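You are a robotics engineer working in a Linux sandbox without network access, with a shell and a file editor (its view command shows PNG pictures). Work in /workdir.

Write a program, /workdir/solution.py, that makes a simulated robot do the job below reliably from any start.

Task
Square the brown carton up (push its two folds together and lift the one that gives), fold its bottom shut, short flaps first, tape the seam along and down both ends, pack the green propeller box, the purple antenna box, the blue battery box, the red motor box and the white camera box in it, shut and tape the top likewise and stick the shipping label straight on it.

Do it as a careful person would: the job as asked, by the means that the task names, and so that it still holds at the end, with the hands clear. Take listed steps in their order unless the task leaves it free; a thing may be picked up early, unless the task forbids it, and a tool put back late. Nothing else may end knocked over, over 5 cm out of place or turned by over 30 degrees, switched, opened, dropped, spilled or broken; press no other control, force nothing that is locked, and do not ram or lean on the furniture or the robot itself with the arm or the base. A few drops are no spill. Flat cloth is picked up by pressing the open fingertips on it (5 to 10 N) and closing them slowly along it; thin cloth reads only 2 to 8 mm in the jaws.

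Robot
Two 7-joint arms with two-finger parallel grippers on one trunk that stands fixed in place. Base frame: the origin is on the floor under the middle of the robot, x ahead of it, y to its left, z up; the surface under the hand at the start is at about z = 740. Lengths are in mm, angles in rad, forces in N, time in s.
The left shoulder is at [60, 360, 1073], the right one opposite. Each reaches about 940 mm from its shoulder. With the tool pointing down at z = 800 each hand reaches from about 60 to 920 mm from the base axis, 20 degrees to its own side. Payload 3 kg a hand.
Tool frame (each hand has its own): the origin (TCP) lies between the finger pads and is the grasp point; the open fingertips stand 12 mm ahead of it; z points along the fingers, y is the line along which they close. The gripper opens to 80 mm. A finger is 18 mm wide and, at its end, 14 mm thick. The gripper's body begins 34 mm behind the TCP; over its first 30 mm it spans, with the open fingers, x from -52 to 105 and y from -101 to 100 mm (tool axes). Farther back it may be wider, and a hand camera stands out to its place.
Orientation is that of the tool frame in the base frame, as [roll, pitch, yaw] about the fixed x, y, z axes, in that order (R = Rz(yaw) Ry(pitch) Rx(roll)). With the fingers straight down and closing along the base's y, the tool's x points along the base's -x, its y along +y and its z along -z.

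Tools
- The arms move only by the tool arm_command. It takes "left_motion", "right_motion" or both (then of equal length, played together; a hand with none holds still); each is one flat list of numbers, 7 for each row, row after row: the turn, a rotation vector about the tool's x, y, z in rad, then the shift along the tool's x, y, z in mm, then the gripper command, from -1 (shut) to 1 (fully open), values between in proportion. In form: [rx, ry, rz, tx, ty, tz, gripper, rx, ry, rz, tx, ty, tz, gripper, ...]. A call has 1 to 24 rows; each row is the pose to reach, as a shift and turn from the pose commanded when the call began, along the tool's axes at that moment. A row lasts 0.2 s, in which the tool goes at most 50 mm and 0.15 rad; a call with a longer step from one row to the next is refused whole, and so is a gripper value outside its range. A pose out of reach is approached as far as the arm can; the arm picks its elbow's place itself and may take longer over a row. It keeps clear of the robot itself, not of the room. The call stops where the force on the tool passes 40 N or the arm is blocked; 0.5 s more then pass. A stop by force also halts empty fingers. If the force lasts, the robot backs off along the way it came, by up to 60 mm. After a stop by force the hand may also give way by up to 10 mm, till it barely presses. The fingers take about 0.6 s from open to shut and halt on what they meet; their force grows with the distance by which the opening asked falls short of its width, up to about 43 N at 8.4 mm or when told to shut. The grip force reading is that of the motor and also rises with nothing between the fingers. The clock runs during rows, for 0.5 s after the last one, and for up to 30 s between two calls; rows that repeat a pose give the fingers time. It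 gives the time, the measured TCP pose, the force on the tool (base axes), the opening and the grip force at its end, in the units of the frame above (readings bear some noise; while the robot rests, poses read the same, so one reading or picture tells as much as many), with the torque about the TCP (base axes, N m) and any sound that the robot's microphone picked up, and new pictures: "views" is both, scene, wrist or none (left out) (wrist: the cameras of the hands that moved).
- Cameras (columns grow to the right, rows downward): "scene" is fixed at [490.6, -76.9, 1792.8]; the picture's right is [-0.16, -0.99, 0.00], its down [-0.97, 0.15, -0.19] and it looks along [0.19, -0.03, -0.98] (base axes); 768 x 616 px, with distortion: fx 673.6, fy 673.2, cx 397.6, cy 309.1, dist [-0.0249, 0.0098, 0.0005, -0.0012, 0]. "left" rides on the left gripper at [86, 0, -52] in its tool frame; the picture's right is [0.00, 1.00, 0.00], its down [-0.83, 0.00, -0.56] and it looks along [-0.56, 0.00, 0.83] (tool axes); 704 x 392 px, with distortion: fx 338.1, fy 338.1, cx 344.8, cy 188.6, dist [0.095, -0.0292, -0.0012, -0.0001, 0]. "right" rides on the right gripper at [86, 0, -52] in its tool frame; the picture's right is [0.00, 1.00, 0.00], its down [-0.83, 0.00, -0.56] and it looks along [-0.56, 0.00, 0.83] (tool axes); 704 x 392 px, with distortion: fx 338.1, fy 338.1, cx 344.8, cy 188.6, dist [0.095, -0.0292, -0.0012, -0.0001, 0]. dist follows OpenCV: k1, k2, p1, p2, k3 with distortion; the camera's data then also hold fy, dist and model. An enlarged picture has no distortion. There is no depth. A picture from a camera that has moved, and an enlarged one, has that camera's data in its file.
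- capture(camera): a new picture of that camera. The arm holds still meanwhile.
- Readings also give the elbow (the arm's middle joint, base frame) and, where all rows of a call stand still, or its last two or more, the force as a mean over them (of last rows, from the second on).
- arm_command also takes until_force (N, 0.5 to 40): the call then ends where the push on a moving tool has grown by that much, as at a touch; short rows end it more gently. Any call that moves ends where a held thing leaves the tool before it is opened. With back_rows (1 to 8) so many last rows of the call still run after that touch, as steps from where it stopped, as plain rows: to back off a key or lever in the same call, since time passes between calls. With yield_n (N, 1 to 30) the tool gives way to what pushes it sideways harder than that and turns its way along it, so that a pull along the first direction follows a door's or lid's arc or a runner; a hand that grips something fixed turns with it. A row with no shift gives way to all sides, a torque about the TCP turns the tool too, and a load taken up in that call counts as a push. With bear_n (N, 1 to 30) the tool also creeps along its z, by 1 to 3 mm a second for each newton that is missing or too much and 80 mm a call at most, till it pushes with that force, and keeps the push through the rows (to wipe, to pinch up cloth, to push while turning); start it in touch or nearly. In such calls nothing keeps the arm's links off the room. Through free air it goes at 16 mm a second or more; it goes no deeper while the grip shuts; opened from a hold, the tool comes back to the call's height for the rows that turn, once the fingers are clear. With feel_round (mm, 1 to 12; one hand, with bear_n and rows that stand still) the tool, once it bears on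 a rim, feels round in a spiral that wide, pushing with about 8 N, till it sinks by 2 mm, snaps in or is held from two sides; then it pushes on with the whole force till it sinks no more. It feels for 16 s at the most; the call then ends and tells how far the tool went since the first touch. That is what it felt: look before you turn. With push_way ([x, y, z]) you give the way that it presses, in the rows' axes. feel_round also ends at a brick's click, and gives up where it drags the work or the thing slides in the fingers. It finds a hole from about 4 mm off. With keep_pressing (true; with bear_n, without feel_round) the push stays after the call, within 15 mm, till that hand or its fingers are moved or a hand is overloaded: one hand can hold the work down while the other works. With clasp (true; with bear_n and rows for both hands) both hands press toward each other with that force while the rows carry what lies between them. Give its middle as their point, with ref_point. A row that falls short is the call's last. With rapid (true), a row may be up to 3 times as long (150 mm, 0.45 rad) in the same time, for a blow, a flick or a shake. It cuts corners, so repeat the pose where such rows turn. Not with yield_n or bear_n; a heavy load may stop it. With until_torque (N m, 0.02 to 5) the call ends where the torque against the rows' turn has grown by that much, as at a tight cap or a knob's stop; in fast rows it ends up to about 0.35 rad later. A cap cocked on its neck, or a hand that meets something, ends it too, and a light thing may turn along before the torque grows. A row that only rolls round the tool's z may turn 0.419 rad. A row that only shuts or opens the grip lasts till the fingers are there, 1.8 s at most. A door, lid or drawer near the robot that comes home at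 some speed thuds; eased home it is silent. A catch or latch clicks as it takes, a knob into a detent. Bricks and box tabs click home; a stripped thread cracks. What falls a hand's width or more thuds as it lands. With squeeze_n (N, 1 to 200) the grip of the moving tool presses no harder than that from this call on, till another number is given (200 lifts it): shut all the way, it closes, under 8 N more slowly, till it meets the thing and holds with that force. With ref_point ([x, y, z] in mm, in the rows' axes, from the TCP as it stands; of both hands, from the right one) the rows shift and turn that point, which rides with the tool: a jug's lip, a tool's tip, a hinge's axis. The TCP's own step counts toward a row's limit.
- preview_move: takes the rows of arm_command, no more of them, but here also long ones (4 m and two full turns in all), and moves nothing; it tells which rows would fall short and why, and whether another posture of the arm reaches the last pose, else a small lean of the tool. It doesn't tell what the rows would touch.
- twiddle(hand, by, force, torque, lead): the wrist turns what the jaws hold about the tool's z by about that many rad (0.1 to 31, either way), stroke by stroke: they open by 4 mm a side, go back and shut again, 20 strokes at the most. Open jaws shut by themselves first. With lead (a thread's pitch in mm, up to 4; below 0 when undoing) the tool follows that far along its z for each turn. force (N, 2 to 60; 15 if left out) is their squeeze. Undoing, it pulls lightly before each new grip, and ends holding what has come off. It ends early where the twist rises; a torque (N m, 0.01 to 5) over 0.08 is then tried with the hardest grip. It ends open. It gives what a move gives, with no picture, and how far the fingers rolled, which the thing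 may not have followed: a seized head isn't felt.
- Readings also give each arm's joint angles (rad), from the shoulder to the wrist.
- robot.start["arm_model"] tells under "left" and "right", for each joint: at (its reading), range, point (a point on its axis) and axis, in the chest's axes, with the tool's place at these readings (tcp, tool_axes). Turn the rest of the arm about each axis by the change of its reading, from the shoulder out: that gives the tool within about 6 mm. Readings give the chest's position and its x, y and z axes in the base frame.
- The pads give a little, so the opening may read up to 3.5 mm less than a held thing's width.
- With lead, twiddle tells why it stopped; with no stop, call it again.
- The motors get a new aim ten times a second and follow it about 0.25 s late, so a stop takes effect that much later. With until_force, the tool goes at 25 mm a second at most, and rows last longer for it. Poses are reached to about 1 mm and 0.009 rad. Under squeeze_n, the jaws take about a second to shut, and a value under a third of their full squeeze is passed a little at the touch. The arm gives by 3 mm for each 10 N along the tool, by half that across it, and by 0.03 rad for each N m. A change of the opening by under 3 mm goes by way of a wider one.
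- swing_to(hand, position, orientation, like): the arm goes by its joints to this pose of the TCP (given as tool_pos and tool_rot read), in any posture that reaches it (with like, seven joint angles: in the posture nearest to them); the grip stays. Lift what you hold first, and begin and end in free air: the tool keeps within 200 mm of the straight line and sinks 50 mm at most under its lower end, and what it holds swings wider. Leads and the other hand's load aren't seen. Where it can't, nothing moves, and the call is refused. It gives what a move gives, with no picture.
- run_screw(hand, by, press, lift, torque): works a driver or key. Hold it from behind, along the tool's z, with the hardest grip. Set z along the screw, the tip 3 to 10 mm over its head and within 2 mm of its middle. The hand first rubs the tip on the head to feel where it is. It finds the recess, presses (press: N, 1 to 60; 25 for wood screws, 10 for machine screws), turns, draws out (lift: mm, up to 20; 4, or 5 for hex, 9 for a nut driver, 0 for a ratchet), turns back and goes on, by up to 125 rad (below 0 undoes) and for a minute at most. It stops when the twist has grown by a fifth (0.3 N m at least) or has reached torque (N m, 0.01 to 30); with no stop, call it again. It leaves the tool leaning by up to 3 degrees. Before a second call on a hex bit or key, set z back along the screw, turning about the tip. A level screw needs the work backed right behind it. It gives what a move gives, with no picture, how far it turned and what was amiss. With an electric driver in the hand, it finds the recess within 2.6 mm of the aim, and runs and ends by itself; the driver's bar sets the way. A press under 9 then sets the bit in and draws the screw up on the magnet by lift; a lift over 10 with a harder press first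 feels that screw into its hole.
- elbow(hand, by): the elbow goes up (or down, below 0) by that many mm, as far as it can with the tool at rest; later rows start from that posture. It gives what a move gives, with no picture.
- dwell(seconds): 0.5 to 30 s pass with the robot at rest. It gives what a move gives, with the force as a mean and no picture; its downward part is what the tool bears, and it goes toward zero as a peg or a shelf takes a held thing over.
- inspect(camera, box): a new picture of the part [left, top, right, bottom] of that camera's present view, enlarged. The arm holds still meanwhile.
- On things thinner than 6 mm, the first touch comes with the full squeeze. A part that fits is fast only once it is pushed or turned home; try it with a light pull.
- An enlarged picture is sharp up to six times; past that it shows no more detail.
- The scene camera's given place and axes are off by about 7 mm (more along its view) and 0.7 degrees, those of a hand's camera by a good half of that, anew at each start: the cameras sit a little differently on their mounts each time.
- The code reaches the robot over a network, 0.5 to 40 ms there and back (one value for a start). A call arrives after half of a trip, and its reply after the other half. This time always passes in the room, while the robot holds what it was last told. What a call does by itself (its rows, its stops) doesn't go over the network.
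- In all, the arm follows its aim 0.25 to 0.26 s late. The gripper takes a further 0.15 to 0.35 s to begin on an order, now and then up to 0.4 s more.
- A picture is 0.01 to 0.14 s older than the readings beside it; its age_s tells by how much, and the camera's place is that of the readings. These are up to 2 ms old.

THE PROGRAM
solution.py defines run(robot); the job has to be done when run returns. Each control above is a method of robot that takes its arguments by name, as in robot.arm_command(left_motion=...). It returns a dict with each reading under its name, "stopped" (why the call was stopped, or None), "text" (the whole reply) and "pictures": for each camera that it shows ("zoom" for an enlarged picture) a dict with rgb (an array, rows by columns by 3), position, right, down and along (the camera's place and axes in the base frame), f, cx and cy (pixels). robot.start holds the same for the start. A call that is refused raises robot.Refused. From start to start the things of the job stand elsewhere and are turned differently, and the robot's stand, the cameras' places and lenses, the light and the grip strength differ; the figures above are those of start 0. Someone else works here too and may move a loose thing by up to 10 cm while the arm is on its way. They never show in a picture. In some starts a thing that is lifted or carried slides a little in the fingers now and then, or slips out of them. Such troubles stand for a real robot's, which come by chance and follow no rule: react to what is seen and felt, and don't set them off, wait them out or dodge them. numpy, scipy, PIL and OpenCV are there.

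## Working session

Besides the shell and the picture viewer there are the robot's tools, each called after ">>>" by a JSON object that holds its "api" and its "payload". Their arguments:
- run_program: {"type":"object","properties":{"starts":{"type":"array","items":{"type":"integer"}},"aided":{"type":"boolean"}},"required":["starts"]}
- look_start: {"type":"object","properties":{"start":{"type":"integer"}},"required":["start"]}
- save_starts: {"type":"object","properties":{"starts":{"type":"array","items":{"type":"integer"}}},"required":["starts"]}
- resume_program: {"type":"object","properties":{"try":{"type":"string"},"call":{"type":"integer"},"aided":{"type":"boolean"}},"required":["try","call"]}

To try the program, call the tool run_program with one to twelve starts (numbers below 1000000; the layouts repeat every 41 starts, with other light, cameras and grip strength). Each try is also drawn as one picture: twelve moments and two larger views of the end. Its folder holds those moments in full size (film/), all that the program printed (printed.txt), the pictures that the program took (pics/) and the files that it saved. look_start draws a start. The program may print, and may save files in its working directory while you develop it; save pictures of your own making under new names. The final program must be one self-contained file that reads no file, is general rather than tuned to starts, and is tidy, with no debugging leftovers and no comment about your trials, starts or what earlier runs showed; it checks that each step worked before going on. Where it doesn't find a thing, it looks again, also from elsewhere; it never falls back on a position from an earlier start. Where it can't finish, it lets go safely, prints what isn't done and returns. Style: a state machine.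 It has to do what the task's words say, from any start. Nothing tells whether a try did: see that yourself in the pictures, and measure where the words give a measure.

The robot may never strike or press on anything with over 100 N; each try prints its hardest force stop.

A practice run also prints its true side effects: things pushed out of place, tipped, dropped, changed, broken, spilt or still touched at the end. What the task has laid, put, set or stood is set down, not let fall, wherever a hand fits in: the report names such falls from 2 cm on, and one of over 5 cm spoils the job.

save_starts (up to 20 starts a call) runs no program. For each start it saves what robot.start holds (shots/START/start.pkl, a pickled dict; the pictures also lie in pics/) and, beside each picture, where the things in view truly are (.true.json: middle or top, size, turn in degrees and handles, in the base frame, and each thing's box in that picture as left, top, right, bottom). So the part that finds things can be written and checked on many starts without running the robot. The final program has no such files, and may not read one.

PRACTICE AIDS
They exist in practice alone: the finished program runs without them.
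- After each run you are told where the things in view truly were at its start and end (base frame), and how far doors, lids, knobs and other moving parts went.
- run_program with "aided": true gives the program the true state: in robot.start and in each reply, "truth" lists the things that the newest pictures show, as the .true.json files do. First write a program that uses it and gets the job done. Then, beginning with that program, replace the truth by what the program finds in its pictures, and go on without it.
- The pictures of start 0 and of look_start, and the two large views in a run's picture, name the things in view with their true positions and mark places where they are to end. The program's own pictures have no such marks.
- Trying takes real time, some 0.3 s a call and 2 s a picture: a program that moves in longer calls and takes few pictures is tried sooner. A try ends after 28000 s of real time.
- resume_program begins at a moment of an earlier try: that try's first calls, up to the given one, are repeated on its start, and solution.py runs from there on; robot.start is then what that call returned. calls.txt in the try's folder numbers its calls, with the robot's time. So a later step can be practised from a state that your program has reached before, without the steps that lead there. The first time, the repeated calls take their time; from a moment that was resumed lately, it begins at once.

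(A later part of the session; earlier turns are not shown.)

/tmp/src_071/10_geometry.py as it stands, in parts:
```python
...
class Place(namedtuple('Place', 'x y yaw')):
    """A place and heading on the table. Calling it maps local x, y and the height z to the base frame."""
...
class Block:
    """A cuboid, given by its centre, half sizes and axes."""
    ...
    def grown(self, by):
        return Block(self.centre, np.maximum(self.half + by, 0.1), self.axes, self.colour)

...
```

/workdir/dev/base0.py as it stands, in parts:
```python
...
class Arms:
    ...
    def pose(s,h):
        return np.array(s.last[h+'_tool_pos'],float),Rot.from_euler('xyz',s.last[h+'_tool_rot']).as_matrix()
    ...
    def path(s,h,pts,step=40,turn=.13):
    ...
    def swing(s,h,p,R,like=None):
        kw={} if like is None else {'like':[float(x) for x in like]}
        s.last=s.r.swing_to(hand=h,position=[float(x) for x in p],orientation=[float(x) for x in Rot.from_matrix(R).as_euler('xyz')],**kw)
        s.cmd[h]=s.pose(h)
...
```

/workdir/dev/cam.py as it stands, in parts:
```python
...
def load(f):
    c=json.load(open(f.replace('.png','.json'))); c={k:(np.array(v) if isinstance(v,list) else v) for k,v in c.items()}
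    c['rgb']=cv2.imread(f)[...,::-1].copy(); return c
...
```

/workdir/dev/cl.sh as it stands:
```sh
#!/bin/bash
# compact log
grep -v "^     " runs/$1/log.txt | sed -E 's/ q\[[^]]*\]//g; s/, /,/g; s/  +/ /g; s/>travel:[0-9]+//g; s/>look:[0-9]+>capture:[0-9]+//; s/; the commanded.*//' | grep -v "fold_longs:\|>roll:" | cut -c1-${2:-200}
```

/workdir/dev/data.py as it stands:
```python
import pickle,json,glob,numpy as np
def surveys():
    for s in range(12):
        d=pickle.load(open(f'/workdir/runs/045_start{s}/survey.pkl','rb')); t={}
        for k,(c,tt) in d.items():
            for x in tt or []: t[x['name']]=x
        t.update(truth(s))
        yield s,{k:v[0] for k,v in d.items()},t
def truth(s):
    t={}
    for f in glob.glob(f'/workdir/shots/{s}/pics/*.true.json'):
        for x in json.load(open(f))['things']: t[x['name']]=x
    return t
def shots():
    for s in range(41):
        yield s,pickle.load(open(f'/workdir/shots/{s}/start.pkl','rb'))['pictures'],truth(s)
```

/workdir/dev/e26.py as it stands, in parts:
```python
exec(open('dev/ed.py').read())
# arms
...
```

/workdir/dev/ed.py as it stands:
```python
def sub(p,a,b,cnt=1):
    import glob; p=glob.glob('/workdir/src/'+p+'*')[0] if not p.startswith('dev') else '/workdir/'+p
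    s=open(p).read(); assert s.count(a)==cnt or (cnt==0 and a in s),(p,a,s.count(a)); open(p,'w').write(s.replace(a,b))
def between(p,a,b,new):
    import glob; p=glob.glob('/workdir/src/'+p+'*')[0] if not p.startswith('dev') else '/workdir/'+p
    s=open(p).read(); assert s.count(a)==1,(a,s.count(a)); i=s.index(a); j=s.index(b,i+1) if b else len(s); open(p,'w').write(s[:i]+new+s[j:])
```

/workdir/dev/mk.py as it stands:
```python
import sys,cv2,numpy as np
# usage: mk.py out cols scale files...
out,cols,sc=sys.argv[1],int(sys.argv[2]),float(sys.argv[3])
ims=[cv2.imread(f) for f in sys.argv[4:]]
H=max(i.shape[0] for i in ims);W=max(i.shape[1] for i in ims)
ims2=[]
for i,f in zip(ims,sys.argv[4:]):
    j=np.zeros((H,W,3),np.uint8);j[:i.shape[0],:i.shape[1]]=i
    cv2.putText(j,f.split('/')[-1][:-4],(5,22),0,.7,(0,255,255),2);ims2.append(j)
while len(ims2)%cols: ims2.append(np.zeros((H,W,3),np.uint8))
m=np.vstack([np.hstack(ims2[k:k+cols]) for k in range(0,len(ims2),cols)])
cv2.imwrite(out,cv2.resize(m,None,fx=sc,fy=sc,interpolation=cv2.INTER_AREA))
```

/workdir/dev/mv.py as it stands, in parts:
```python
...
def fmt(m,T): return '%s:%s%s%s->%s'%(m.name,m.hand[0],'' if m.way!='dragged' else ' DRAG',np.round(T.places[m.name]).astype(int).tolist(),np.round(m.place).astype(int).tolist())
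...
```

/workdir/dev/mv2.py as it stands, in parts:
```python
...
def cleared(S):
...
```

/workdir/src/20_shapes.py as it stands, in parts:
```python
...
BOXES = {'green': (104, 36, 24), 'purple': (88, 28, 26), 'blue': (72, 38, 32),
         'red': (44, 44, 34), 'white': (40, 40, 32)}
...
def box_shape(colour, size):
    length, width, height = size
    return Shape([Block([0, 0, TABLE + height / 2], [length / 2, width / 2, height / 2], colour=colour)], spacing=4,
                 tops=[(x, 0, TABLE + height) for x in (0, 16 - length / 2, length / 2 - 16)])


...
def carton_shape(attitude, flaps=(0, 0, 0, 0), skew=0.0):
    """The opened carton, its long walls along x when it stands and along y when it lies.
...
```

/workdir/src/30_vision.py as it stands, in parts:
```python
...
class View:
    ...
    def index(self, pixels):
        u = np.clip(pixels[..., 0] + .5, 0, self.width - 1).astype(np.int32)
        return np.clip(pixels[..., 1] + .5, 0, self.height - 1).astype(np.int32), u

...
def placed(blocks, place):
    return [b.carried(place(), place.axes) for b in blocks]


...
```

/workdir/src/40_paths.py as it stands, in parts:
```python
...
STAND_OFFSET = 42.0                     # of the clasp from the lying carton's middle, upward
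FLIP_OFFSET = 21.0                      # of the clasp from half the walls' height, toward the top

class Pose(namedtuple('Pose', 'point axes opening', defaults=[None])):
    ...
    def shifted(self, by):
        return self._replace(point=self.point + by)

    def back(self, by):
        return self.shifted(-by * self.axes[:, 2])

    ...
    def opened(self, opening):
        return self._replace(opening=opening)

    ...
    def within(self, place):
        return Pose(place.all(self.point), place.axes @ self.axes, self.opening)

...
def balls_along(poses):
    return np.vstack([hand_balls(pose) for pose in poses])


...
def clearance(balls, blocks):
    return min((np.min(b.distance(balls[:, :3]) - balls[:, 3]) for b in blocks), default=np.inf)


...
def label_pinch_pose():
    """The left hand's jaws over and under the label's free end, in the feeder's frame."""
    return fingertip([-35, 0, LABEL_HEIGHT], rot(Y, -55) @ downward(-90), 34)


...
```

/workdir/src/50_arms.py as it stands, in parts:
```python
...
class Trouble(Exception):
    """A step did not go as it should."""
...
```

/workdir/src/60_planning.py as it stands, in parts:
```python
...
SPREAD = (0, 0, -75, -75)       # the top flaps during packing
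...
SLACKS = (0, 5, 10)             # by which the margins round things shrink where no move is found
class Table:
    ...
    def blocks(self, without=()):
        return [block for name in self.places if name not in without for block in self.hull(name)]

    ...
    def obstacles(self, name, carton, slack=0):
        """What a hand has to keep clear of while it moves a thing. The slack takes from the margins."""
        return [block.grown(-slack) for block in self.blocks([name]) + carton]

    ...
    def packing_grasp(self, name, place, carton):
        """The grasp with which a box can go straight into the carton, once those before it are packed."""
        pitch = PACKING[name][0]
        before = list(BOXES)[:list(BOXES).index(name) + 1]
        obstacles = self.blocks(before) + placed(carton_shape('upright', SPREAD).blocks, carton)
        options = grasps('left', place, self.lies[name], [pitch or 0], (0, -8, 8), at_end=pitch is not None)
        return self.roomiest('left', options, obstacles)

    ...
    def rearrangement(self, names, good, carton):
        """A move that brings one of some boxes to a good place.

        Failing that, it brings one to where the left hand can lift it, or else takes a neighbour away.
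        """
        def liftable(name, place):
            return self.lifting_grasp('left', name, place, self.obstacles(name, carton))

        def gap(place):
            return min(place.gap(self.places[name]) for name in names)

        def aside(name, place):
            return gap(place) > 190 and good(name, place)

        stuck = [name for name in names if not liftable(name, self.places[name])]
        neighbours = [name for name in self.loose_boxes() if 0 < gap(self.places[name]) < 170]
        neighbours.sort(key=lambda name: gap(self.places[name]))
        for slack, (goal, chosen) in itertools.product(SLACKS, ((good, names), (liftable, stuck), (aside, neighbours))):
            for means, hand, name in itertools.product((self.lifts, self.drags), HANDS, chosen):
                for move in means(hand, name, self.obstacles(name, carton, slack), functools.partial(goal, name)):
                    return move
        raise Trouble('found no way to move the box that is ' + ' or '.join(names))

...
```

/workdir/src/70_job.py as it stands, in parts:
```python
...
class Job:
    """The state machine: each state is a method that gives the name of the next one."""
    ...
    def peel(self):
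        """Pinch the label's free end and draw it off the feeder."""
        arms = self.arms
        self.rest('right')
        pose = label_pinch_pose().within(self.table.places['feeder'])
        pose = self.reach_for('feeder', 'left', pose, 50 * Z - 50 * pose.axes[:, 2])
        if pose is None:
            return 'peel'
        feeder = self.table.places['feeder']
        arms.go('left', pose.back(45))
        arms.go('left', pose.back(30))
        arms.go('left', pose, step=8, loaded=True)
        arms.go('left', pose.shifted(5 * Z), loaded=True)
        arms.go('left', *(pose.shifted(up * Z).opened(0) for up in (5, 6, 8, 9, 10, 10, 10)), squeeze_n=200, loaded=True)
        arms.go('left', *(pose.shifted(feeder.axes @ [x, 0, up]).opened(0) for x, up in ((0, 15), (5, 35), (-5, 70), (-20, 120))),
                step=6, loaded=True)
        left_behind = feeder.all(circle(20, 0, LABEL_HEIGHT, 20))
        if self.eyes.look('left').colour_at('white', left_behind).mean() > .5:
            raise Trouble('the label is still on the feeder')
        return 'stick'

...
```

View /tmp/p.png

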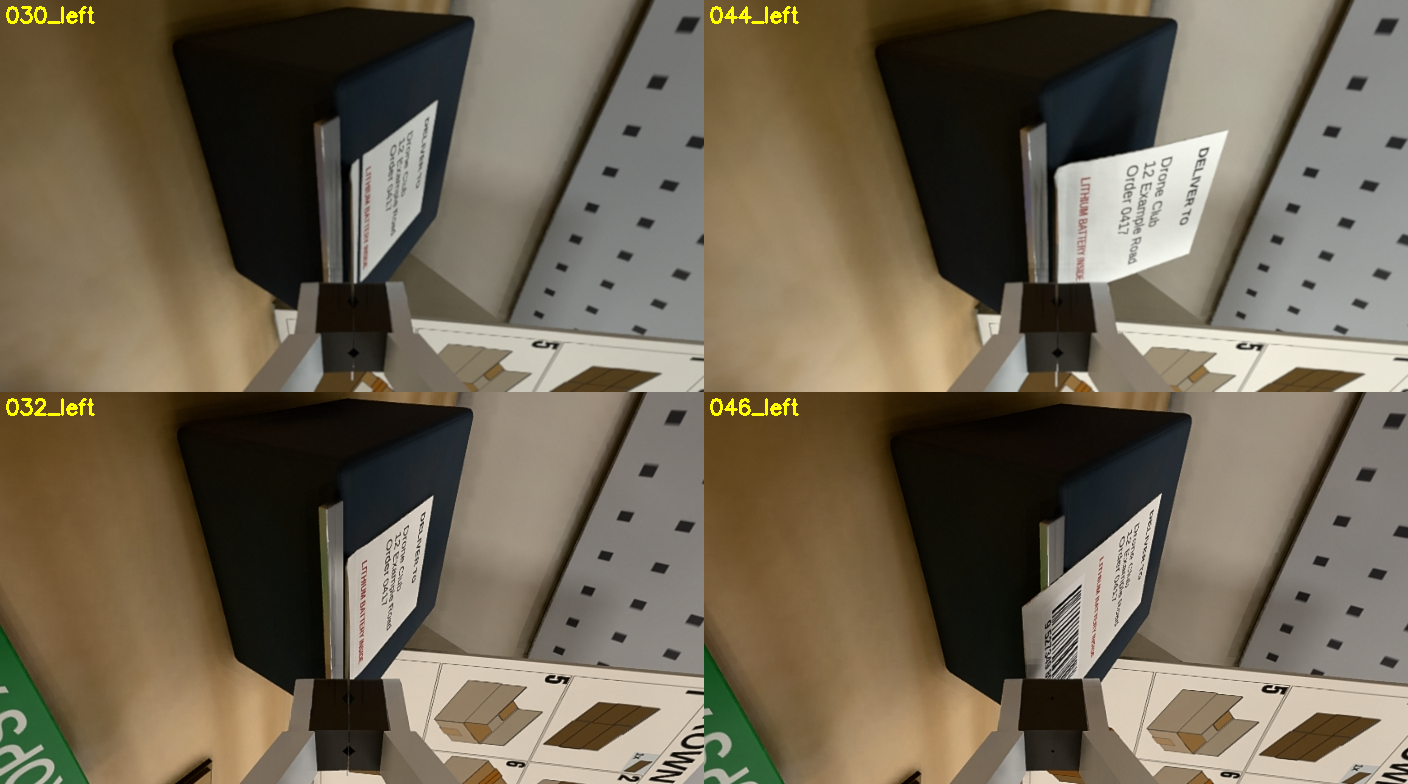

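```bash
cd /workdir && cat > /tmp/e.py <<'E'
exec(open('dev/ed.py').read())
between('70',"        arms.go('left', pose, step=8, loaded=True)\n        arms.go('left', pose.shifted(5 * Z)","        left_behind","""        if arms.go('left', pose.shifted(2 * Z), step=5, loaded=True, until_force=8):
            raise Trouble('something is in the way of the fingers')
        arms.go('left', *(pose.shifted(up * Z).opened(opening) for up, opening in PINCH), squeeze_n=200, loaded=True)
        arms.go('left', *(pose.shifted(feeder.axes @ [x, 0, up]).opened(0) for x, up in ((5, 35), (-5, 70), (-20, 120))),
                step=6, loaded=True)
""")
sub('40',"FLIP_OFFSET = 21.0 ","""# Heights and openings at the label: the hand rises as it shuts, so that the lower pad follows the free end's swing.
PINCH = ((3.5, 23), (3.5, 23), (7, 15), (10.5, 8), (14, 0), (14, 0), (14, 0))
FLIP_OFFSET = 21.0 """)
E
python /tmp/e.py; python - <<'E'
exec(open('/workdir/dev/ed.py').read())
s=open('/workdir/src/40_paths.py').read()
a=s.index("# Heights and openings at the label"); b=s.index("FLIP_OFFSET = 21.0")
blk=s[a:b]; s=s[:a]+s[b:]
e=s.index("\n",s.index("FLIP_OFFSET = 21.0"))+1
open('/workdir/src/40_paths.py','w').write(s[:e]+blk+s[e:])
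E
cat > dev/x4.py <<'E'
def clear(self):
    old=self.arms.go
    def go(hand,*path,**k):
        if k.get('squeeze_n')==200:
            for p in path[1:5]: old(hand,p,**k)
            return
        return old(hand,*path,**k)
    if self.table.places['feeder'].y>100: self.arms.go=go
    self.peel()
    raise _Stop
Job.clear=clear
E
python dev/build.py exp=x4.py; python - <<'E'
import pickle,numpy as np
L=pickle.load(open('/workdir/dev/lay.pkl','rb'))
for S in range(41):
    f=L[S]['feeder']; d=min(np.hypot(L[S][b][0]-f[0]+120,L[S][b][1]-f[1]) for b in ('green','purple','blue','red','white'))
    if d>85: print(S,np.round(f),round(d),end='; ')
E
```

```text
2404 lines
8 [767.  87.  -5.] 92; 
```

```bash
cd /workdir && python - <<'E'
import sys; sys.path.insert(0,'dev')
from lib import *
L=pickle.load(open('/workdir/dev/lay.pkl','rb'))
for S in range(41):
    f=Place(*L[S]['feeder']); p=label_pinch_pose().within(f); B=balls_along([p,p.back(45)])
    c=clearance(B,[h for b in BOXES for h in placed(box_shape(b,BOXES[b]).hull,Place(*L[S][b]))])
    if c>12: print(S,np.round(f),round(c),end='; ')
E
```

```text
0 [879.  70.  -8.] 21; 4 [774. 178.  19.] 30; 5 [927. 133.  35.] 13; 8 [767.  87.  -5.] 32; 11 [805.  27.  26.] 25; 17 [841. 127.  -2.] 13; 19 [815.   2.   3.] 20; 28 [801. 124.  -1.] 25; 
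```

>>> {"api": "run_program", "payload": {"starts": [0,4,11,19], "aided": true}}

```text
start 0: the program ran to its end; ended at 53 s after 26 calls; force stops 0; side effects: order label is still touched; picture: runs/077_start0/film.png
truly, at the start (base frame, mm): brown carton middle [650.0, -162.0, 742.0], turned -128.0 degrees; green propeller box middle [511.0, 104.0, 752.0], turned -103.0 degrees; brown carton inside top [615.0, -135.0, 818.0], turned -128.0 degrees; purple antenna box middle [674.0, 130.0, 753.0], turned -96.0 degrees; blue battery box middle [669.0, 35.0, 756.0], turned 96.0 degrees; red motor box middle [537.0, 28.0, 757.0], turned -108.0 degrees; white camera box middle [785.0, 22.0, 756.0], turned -177.0 degrees; shipping label middle [879.0, 70.0, 815.0], turned -98.0 degrees; brown carton back wall middle [559.0, -281.0, 751.0], turned to 178.0 degrees (shut 90.0, open 0.0); brown carton back bottom flap middle [488.0, -226.0, 751.0], turned to 0.0 degrees (shut 90.0, open 0.0); brown carton back top flap middle [629.0, -335.0, 751.0], turned to 0.0 degrees (shut 90.0, open 0.0); brown carton front bottom flap middle [580.0, -108.0, 742.0], turned to 0.0 degrees (shut 90.0, open 0.0); brown carton left wall middle [669.0, -138.0, 748.0], turned to 2.0 degrees (shut 90.0, open 0.0); brown carton left bottom flap middle [601.0, -86.0, 748.0], turned to 0.0 degrees (shut 90.0, open 0.0); brown carton front top flap middle [721.0, -216.0, 742.0], turned to 0.0 degrees (shut 90.0, open 0.0); brown carton left top flap middle [736.0, -190.0, 748.0], turned to 0.0 degrees (shut 90.0, open 0.0)
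truly, at the end (base frame, mm): brown carton middle [650.0, -162.0, 742.0], turned -128.0 degrees; green propeller box middle [511.0, 104.0, 752.0], turned -103.0 degrees; brown carton inside top [615.0, -135.0, 818.0], turned -128.0 degrees; purple antenna box middle [674.0, 130.0, 753.0], turned -96.0 degrees; blue battery box middle [669.0, 35.0, 756.0], turned 96.0 degrees; red motor box middle [537.0, 28.0, 757.0], turned -108.0 degrees; white camera box middle [785.0, 22.0, 756.0], turned -177.0 degrees; shipping label middle [856.0, 74.0, 907.0], turned -98.0 degrees; label feeder middle [912.0, 65.0, 777.0], turned -98.0 degrees; folded orange t-shirt middle [735.0, 353.0, 792.0], turned -90.0 degrees; brown carton left wall middle [669.0, -138.0, 748.0], turned to 2.0 degrees (shut 90.0, open 0.0); folded orange t-shirt middle [735.0, 348.0, 771.0], turned -89.0 degrees; brown carton left bottom flap middle [601.0, -86.0, 748.0], turned to 0.0 degrees (shut 90.0, open 0.0); brown carton left top flap middle [736.0, -190.0, 748.0], turned to 0.0 degrees (shut 90.0, open 0.0); folded orange t-shirt middle [735.0, 354.0, 750.0], turned -91.0 degrees; brown carton front bottom flap middle [580.0, -108.0, 742.0], turned to 0.0 degrees (shut 90.0, open 0.0)
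truly, parts that move: brown carton back wall turns from 90 (shut) to 0 (open) degrees: 178 at the start, 178 to 178 on the way, 178 at the end; brown carton back bottom flap turns from 90 (shut) to 0 (open) degrees: 0 at the start, 0 to 0 on the way, 0 at the end; brown carton back top flap turns from 90 (shut) to 0 (open) degrees: 0 at the start, 0 to 0 on the way, 0 at the end; brown carton front bottom flap turns from 90 (shut) to 0 (open) degrees: 0 at the start, 0 to 0 on the way, 0 at the end; brown carton left wall turns from 90 (shut) to 0 (open) degrees: 2 at the start, 2 to 2 on the way, 2 at the end; brown carton left bottom flap turns from 90 (shut) to 0 (open) degrees: 0 at the start, 0 to 0 on the way, 0 at the end; brown carton front top flap turns from 90 (shut) to 0 (open) degrees: 0 at the start, 0 to 0 on the way, 0 at the end; brown carton left top flap turns from 90 (shut) to 0 (open) degrees: 0 at the start, 0 to 0 on the way, 0 at the end
end t 53 calls 26

start 4: the program ran to its end; ended at 52 s after 28 calls; force stops 0; side effects: order label is still touched; picture: runs/077_start4/film.png
truly, at the start (base frame, mm): brown carton middle [631.0, -83.0, 742.0], turned -95.0 degrees; green propeller box middle [441.0, 260.0, 752.0], turned 121.0 degrees; brown carton inside top [586.0, -79.0, 818.0], turned -95.0 degrees; purple antenna box middle [665.0, 211.0, 753.0], turned -140.0 degrees; blue battery box middle [544.0, 102.0, 756.0], turned -52.0 degrees; red motor box middle [449.0, 84.0, 757.0], turned -40.0 degrees; white camera box middle [554.0, 205.0, 756.0], turned 20.0 degrees; shipping label middle [774.0, 178.0, 815.0], turned -71.0 degrees; brown carton back bottom flap middle [530.0, -225.0, 751.0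], turned to 0.0 degrees (shut 90.0, open 0.0); brown carton back wall middle [619.0, -232.0, 751.0], turned to 178.0 degrees (shut 90.0, open 0.0); brown carton back top flap middle [707.0, -239.0, 751.0], turned to 0.0 degrees (shut 90.0, open 0.0); folded orange t-shirt middle [635.0, 453.0, 792.0], turned -90.0 degrees; brown carton front bottom flap middle [542.0, -76.0, 742.0], turned to 0.0 degrees (shut 90.0, open 0.0); folded orange t-shirt middle [635.0, 448.0, 771.0], turned -89.0 degrees; red tape gun middle [608.0, -436.0, 769.0], turned 11.0 degrees; brown carton left bottom flap middle [548.0, -46.0, 748.0], turned to 0.0 degrees (shut 90.0, open 0.0)
truly, at the end (base frame, mm): brown carton middle [631.0, -83.0, 742.0], turned -95.0 degrees; green propeller box middle [441.0, 260.0, 752.0], turned 121.0 degrees; brown carton inside top [586.0, -79.0, 818.0], turned -95.0 degrees; purple antenna box middle [665.0, 211.0, 753.0], turned -140.0 degrees; blue battery box middle [544.0, 102.0, 756.0], turned -52.0 degrees; red motor box middle [449.0, 84.0, 757.0], turned -40.0 degrees; white camera box middle [554.0, 205.0, 756.0], turned 20.0 degrees; shipping label middle [749.0, 170.0, 909.0], turned -71.0 degrees; label feeder middle [805.0, 188.0, 777.0], turned -71.0 degrees; brown carton left top flap middle [718.0, -60.0, 748.0], turned to 0.0 degrees (shut 90.0, open 0.0); brown carton left wall middle [633.0, -53.0, 748.0], turned to 2.0 degrees (shut 90.0, open 0.0); brown carton front top flap middle [719.0, -90.0, 742.0], turned to 0.0 degrees (shut 90.0, open 0.0); brown carton left bottom flap middle [548.0, -46.0, 748.0], turned to 0.0 degrees (shut 90.0, open 0.0); folded orange t-shirt middle [635.0, 453.0, 792.0], turned -90.0 degrees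; folded orange t-shirt middle [635.0, 448.0, 771.0], turned -89.0 degrees; brown carton front bottom flap middle [542.0, -76.0, 742.0], turned to 0.0 degrees (shut 90.0, open 0.0)
truly, parts that move: brown carton back bottom flap turns from 90 (shut) to 0 (open) degrees: 0 at the start, 0 to 0 on the way, 0 at the end; brown carton back wall turns from 90 (shut) to 0 (open) degrees: 178 at the start, 178 to 178 on the way, 178 at the end; brown carton back top flap turns from 90 (shut) to 0 (open) degrees: 0 at the start, 0 to 0 on the way, 0 at the end; brown carton front bottom flap turns from 90 (shut) to 0 (open) degrees: 0 at the start, 0 to 0 on the way, 0 at the end; brown carton left bottom flap turns from 90 (shut) to 0 (open) degrees: 0 at the start, 0 to 0 on the way, 0 at the end; brown carton right bottom flap turns from 90 (shut) to 0 (open) degrees: -0 at the start, -0 to -0 on the way, -0 at the end; brown carton right wall turns from 90 (shut) to 0 (open) degrees: 2 at the start, 2 to 2 on the way, 2 at the end; brown carton right top flap turns from 90 (shut) to 0 (open) degrees: -0 at the start, -0 to -0 on the way, -0 at the end
end t 52 calls 28

start 11: the program ran to its end; ended at 51 s after 26 calls; force stops 0; side effects: order label is still touched; picture: runs/077_start11/film.png
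truly, at the start (base frame, mm): brown carton middle [633.0, -281.0, 742.0], turned -74.0 degrees; green propeller box middle [687.0, 57.0, 752.0], turned -88.0 degrees; brown carton inside top [590.0, -293.0, 818.0], turned -74.0 degrees; purple antenna box middle [577.0, 123.0, 753.0], turned -112.0 degrees; blue battery box middle [693.0, 126.0, 756.0], turned 83.0 degrees; red motor box middle [579.0, 49.0, 757.0], turned 178.0 degrees; white camera box middle [640.0, -106.0, 756.0], turned -146.0 degrees; shipping label middle [805.0, 27.0, 815.0], turned -64.0 degrees; folded orange t-shirt middle [685.0, 303.0, 792.0], turned -90.0 degrees; folded orange t-shirt middle [685.0, 298.0, 771.0], turned -89.0 degrees; folded orange t-shirt middle [685.0, 304.0, 750.0], turned -91.0 degrees; label feeder middle [834.0, 42.0, 777.0], turned -64.0 degrees; brown carton back bottom flap middle [588.0, -449.0, 751.0], turned to 0.0 degrees (shut 90.0, open 0.0); brown carton back wall middle [674.0, -425.0, 751.0], turned to 178.0 degrees (shut 90.0, open 0.0); brown carton front bottom flap middle [547.0, -305.0, 742.0], turned to 0.0 degrees (shut 90.0, open 0.0); brown carton left bottom flap middle [543.0, -275.0, 748.0], turned to 0.0 degrees (shut 90.0, open 0.0)
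truly, at the end (base frame, mm): brown carton middle [633.0, -281.0, 742.0], turned -74.0 degrees; green propeller box middle [687.0, 57.0, 752.0], turned -88.0 degrees; brown carton inside top [590.0, -293.0, 818.0], turned -74.0 degrees; purple antenna box middle [577.0, 123.0, 753.0], turned -112.0 degrees; blue battery box middle [693.0, 126.0, 756.0], turned 83.0 degrees; red motor box middle [579.0, 49.0, 757.0], turned 178.0 degrees; white camera box middle [640.0, -106.0, 756.0], turned -146.0 degrees; shipping label middle [777.0, 13.0, 908.0], turned -65.0 degrees; label feeder middle [834.0, 41.0, 777.0], turned -64.0 degrees; brown carton left top flap middle [707.0, -229.0, 748.0], turned to 0.0 degrees (shut 90.0, open 0.0); brown carton front top flap middle [718.0, -257.0, 742.0], turned to 0.0 degrees (shut 90.0, open 0.0); brown carton left wall middle [625.0, -252.0, 748.0], turned to 2.0 degrees (shut 90.0, open 0.0); folded orange t-shirt middle [685.0, 303.0, 792.0], turned -90.0 degrees; folded orange t-shirt middle [685.0, 298.0, 771.0], turned -89.0 degrees; folded orange t-shirt middle [685.0, 304.0, 750.0], turned -91.0 degrees; carton leaflet middle [964.0, -290.0, 873.0], turned -90.0 degrees
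truly, parts that move: brown carton back bottom flap turns from 90 (shut) to 0 (open) degrees: 0 at the start, 0 to 0 on the way, 0 at the end; brown carton back wall turns from 90 (shut) to 0 (open) degrees: 178 at the start, 178 to 178 on the way, 178 at the end; brown carton front bottom flap turns from 90 (shut) to 0 (open) degrees: 0 at the start, 0 to 0 on the way, 0 at the end; brown carton left bottom flap turns from 90 (shut) to 0 (open) degrees: 0 at the start, 0 to 0 on the way, 0 at the end; brown carton right bottom flap turns from 90 (shut) to 0 (open) degrees: -0 at the start, -0 to -0 on the way, -0 at the end; brown carton right wall turns from 90 (shut) to 0 (open) degrees: 2 at the start, 2 to 2 on the way, 2 at the end; brown carton left wall turns from 90 (shut) to 0 (open) degrees: 2 at the start, 2 to 2 on the way, 2 at the end; brown carton left top flap turns from 90 (shut) to 0 (open) degrees: 0 at the start, 0 to 0 on the way, 0 at the end
end t 51 calls 26

start 19: the program ran to its end; ended at 53 s after 26 calls; force stops 0; side effects: order label is still touched; picture: runs/077_start19/film.png
truly, at the start (base frame, mm): brown carton middle [576.0, -207.0, 742.0], turned -66.0 degrees; green propeller box middle [616.0, 9.0, 752.0], turned -25.0 degrees; brown carton inside top [536.0, -225.0, 818.0], turned -66.0 degrees; purple antenna box middle [683.0, 130.0, 753.0], turned -109.0 degrees; blue battery box middle [740.0, -18.0, 756.0], turned -12.0 degrees; red motor box middle [481.0, -16.0, 757.0], turned -159.0 degrees; white camera box middle [583.0, 123.0, 756.0], turned 114.0 degrees; shipping label middle [815.0, 2.0, 815.0], turned -87.0 degrees; brown carton back bottom flap middle [556.0, -380.0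, 751.0], turned to 0.0 degrees (shut 90.0, open 0.0); brown carton back wall middle [637.0, -344.0, 751.0], turned to 178.0 degrees (shut 90.0, open 0.0); folded orange t-shirt middle [685.0, 303.0, 792.0], turned -90.0 degrees; brown carton front bottom flap middle [495.0, -243.0, 742.0], turned to 0.0 degrees (shut 90.0, open 0.0); folded orange t-shirt middle [685.0, 298.0, 771.0], turned -89.0 degrees; brown carton left bottom flap middle [487.0, -214.0, 748.0], turned to 0.0 degrees (shut 90.0, open 0.0); red tape gun middle [649.0, -535.0, 769.0], turned -1.0 degrees; brown carton back top flap middle [719.0, -308.0, 751.0], turned to 0.0 degrees (shut 90.0, open 0.0)
truly, at the end (base frame, mm): green propeller box middle [616.0, 9.0, 752.0], turned -25.0 degrees; brown carton inside top [536.0, -225.0, 818.0], turned -66.0 degrees; purple antenna box middle [683.0, 130.0, 753.0], turned -109.0 degrees; blue battery box middle [740.0, -18.0, 756.0], turned -12.0 degrees; red motor box middle [481.0, -16.0, 757.0], turned -159.0 degrees; white camera box middle [583.0, 123.0, 756.0], turned 114.0 degrees; shipping label middle [790.0, -1.0, 909.0], turned -87.0 degrees; label feeder middle [849.0, 3.0, 777.0], turned -87.0 degrees; brown carton left top flap middle [642.0, -145.0, 748.0], turned to 0.0 degrees (shut 90.0, open 0.0); brown carton front top flap middle [658.0, -171.0, 742.0], turned to 0.0 degrees (shut 90.0, open 0.0); brown carton left wall middle [564.0, -180.0, 748.0], turned to 2.0 degrees (shut 90.0, open 0.0); folded orange t-shirt middle [685.0, 303.0, 792.0], turned -90.0 degrees; folded orange t-shirt middle [685.0, 298.0, 771.0], turned -89.0 degrees; brown carton back top flap middle [719.0, -308.0, 751.0], turned to 0.0 degrees (shut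 90.0, open 0.0); folded orange t-shirt middle [685.0, 304.0, 750.0], turned -91.0 degrees; red tape gun middle [649.0, -535.0, 769.0], turned -1.0 degrees
truly, parts that move: brown carton back bottom flap turns from 90 (shut) to 0 (open) degrees: 0 at the start, 0 to 0 on the way, 0 at the end; brown carton back wall turns from 90 (shut) to 0 (open) degrees: 178 at the start, 178 to 178 on the way, 178 at the end; brown carton front bottom flap turns from 90 (shut) to 0 (open) degrees: 0 at the start, 0 to 0 on the way, 0 at the end; brown carton left bottom flap turns from 90 (shut) to 0 (open) degrees: 0 at the start, 0 to 0 on the way, 0 at the end; brown carton back top flap turns from 90 (shut) to 0 (open) degrees: 0 at the start, 0 to 0 on the way, 0 at the end; brown carton right bottom flap turns from 90 (shut) to 0 (open) degrees: -0 at the start, -0 to -0 on the way, -0 at the end; brown carton right wall turns from 90 (shut) to 0 (open) degrees: 2 at the start, 2 to 2 on the way, 2 at the end; brown carton left wall turns from 90 (shut) to 0 (open) degrees: 2 at the start, 2 to 2 on the way, 2 at the end
end t 53 calls 26
```

```bash
cd /workdir && for r in 0 4 11 19; do dev/cl.sh 077_start$r 150| tail -7 | grep -v capture | grep "peel"| tail -6; done; ls runs/077_start0/pics | tail -3; python dev/mk.py /tmp/p.png 2 1 $(for r in 0 4 11 19; do ls runs/077_start$r/pics/*left.png | tail -1; done)
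```

```text
21 t43 clear:2281>peel:2218 | L [800.4,81.7,849.1] F[-0.5,0.6,-0.2] o33.8
22 t44 clear:2281>peel:2219 | L [813.3,79.6,838.4] F[0.0,0.5,1.1] o33.8
23 t46 clear:2281>peel:2220 | L [837.0,75.4,823.3] F[-0.3,0.0,0.7] o33.8
24 t48 clear:2281>peel:2222 | L [838.8,75.4,835.6] F[0.0,-0.3,0.3] o0.3
25 t53 clear:2281>peel:2223 | L [817.7,78.1,940.5] F[0.3,-0.3,-0.6] o0.3
22 t43 clear:2281>peel:2220 | L [732.8,163.4,824.9] F[-0.3,-0.3,0.4] o33.7
23 t44 clear:2281>peel:2222 | L [732.4,163.1,826.0] F[-1.0,0.1,0.1] o22.6
24 t46 clear:2281>peel:2222 | L [732.8,164.1,829.7] F[0.2,-0.3,0.6] o15.1
25 t47 clear:2281>peel:2222 | L [732.8,164.3,832.9] F[-0.1,0.2,-0.3] o7.4
26 t48 clear:2281>peel:2222 | L [731.8,164.0,836.7] F[-2.1,-0.7,0.0] o0.1
27 t52 clear:2281>peel:2223 | L [713.4,158.2,942.5] F[-0.1,-0.2,0.1] o0.1
21 t42 clear:2281>peel:2218 | L [730.2,-6.5,848.4] F[0.3,0.0,-0.1] o33.7
22 t43 clear:2281>peel:2219 | L [739.3,-3.3,838.8] F[-0.1,-0.6,0.4] o33.7
23 t45 clear:2281>peel:2220 | L [760.6,7.6,822.6] F[-0.1,-0.4,-0.2] o33.7
24 t46 clear:2281>peel:2222 | L [760.5,7.9,834.8] F[0.9,0.6,1.0] o0.2
25 t51 clear:2281>peel:2223 | L [742.0,-2.3,941.2] F[0.1,-0.1,0.6] o0.1
21 t44 clear:2281>peel:2218 | L [734.0,1.0,845.5] F[-0.2,0.1,-0.6] o34.4
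22 t44 clear:2281>peel:2219 | L [747.5,-2.1,839.2] F[-0.1,-0.2,0.9] o34.4
23 t46 clear:2281>peel:2220 | L [770.6,-0.0,823.0] F[0.5,0.5,0.4] o34.4
24 t48 clear:2281>peel:2222 | L [770.9,-1.5,836.0] F[-0.4,0.4,-0.2] o0.4
25 t53 clear:2281>peel:2223 | L [752.0,-2.1,943.4] F[-0.5,-0.1,0.1] o0.4
025_left.png
033_left.json
033_left.png
```

View /tmp/p.png

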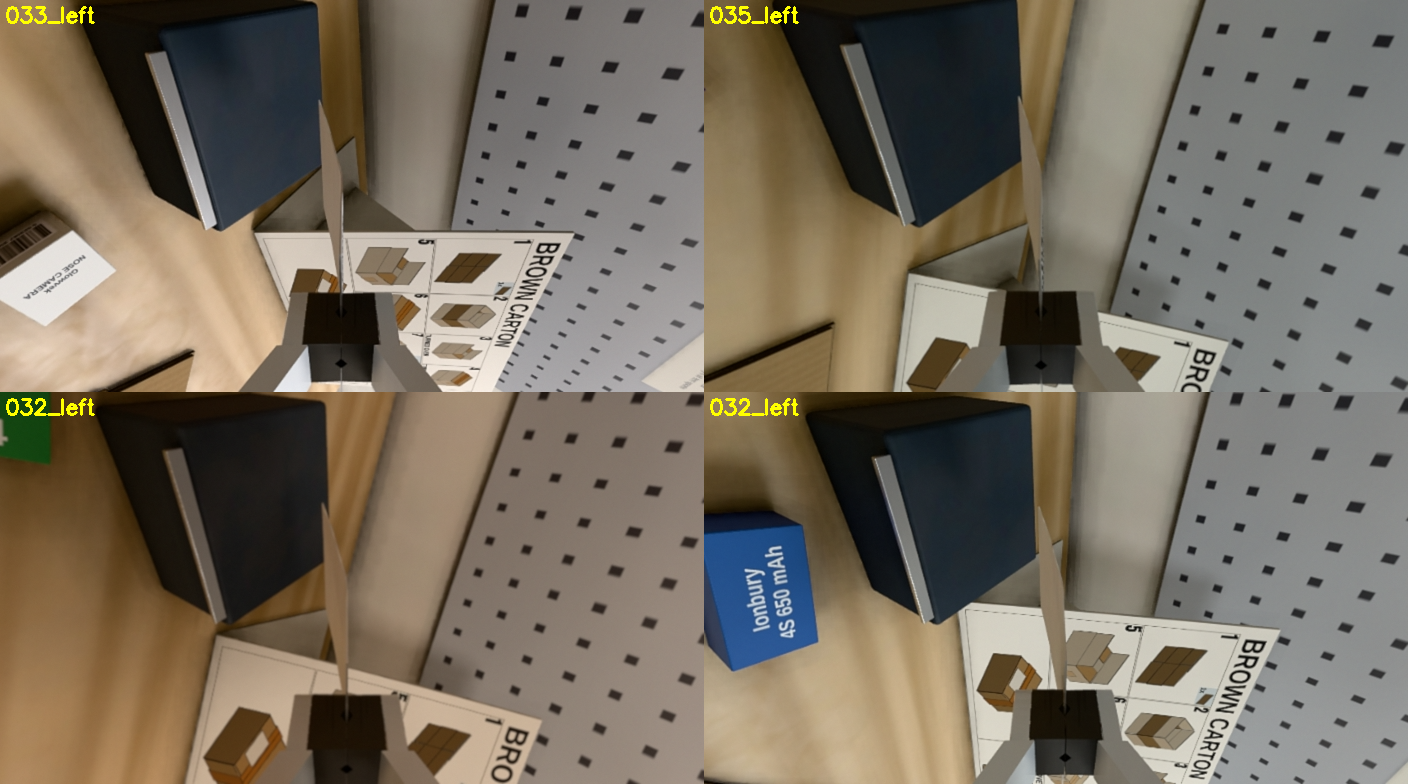

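```bash
cd /workdir && cat > /tmp/e.py <<'E'
exec(open('dev/ed.py').read())
sub('60',"return [block.grown(-slack) for block in self.blocks([name]) + carton]","return [Block(block.centre, block.half - slack, block.axes) for block in self.blocks([name]) + carton]")
sub('60',"""        Failing that, it brings one to where the left hand can lift it, or else takes a neighbour away.
""","""        Failing that, it brings one to where the left hand can lift it, takes a neighbour away, or draws one nearer.
""")
sub('60',"""        stuck = [name for name in names if not""","""        def nearer(name, place):
            handy = Place(self.edge + 150, self.spot.y + 330, 0)
            return place.gap(handy) < self.places[name].gap(handy) - 30

        stuck = [name for name in names if not""")
sub('60',"""        for slack, (goal, chosen) in itertools.product(SLACKS, ((good, names), (liftable, stuck), (aside, neighbours))):
""","""        goals = (good, names), (liftable, stuck), (aside, neighbours), (nearer, stuck)
        for slack, (goal, chosen) in itertools.product(SLACKS, goals):
""")
E
python /tmp/e.py; export OMP_NUM_THREADS=1; python dev/mv2.py 77 132 187 200 | cut -c1-300
cat > /tmp/t.py <<'E'
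import sys; sys.argv=['x']; __name__='y'
exec(open('/workdir/dev/mv2.py').read())
T=cleared(39); del T.places['green']; T.places['purple']=Place(801,171,31); cb=placed(carton_shape('upright',SPREAD).blocks,T.spot)
try:
    for i in range(6):
        if T.packing_grasp('purple',T.places['purple'],T.spot): break
        m=T.rearrangement(['purple'],lambda b,p:T.packing_grasp(b,p,T.spot),cb); print(fmt(m,T)); T.places[m.name]=m.place
except Trouble as e: print(e)
E
python /tmp/t.py; grep -l "left the tool" runs/0[5-7]*/log.txt | tr '\n' ' '
```

```text
77 36 green 16s green:l[668,-116,69]->[380,-105,180]
132 9 white 11s white:l[569,-4,103]->[585,70,45]
187 23 blue 4s blue:l[707,12,191]->[685,75,180]
200 36 green 11s blue:l[676,61,-4]->[405,220,0] green:l DRAG[675,-86,77]->[675,14,77]
purple:l DRAG[801, 171, 31]->[759, 129, 31]
purple:l DRAG[759, 129, 31]->[659, 129, 31]
purple:l[659, 129, 31]->[460, 120, 45]
runs/054_start13/log.txt runs/054_start17/log.txt runs/054_start25/log.txt runs/069_start15/log.txt runs/069_start2/log.txt runs/069_start28/log.txt runs/069_start39/log.txt runs/071_start15/log.txt runs/071_start33/log.txt runs/071_start35/log.txt runs/071_start7/log.txt 
```

```bash
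cd /workdir && python dev/build.py max=12 && cp -r src /tmp/src_078
```

```text
2397 lines
```

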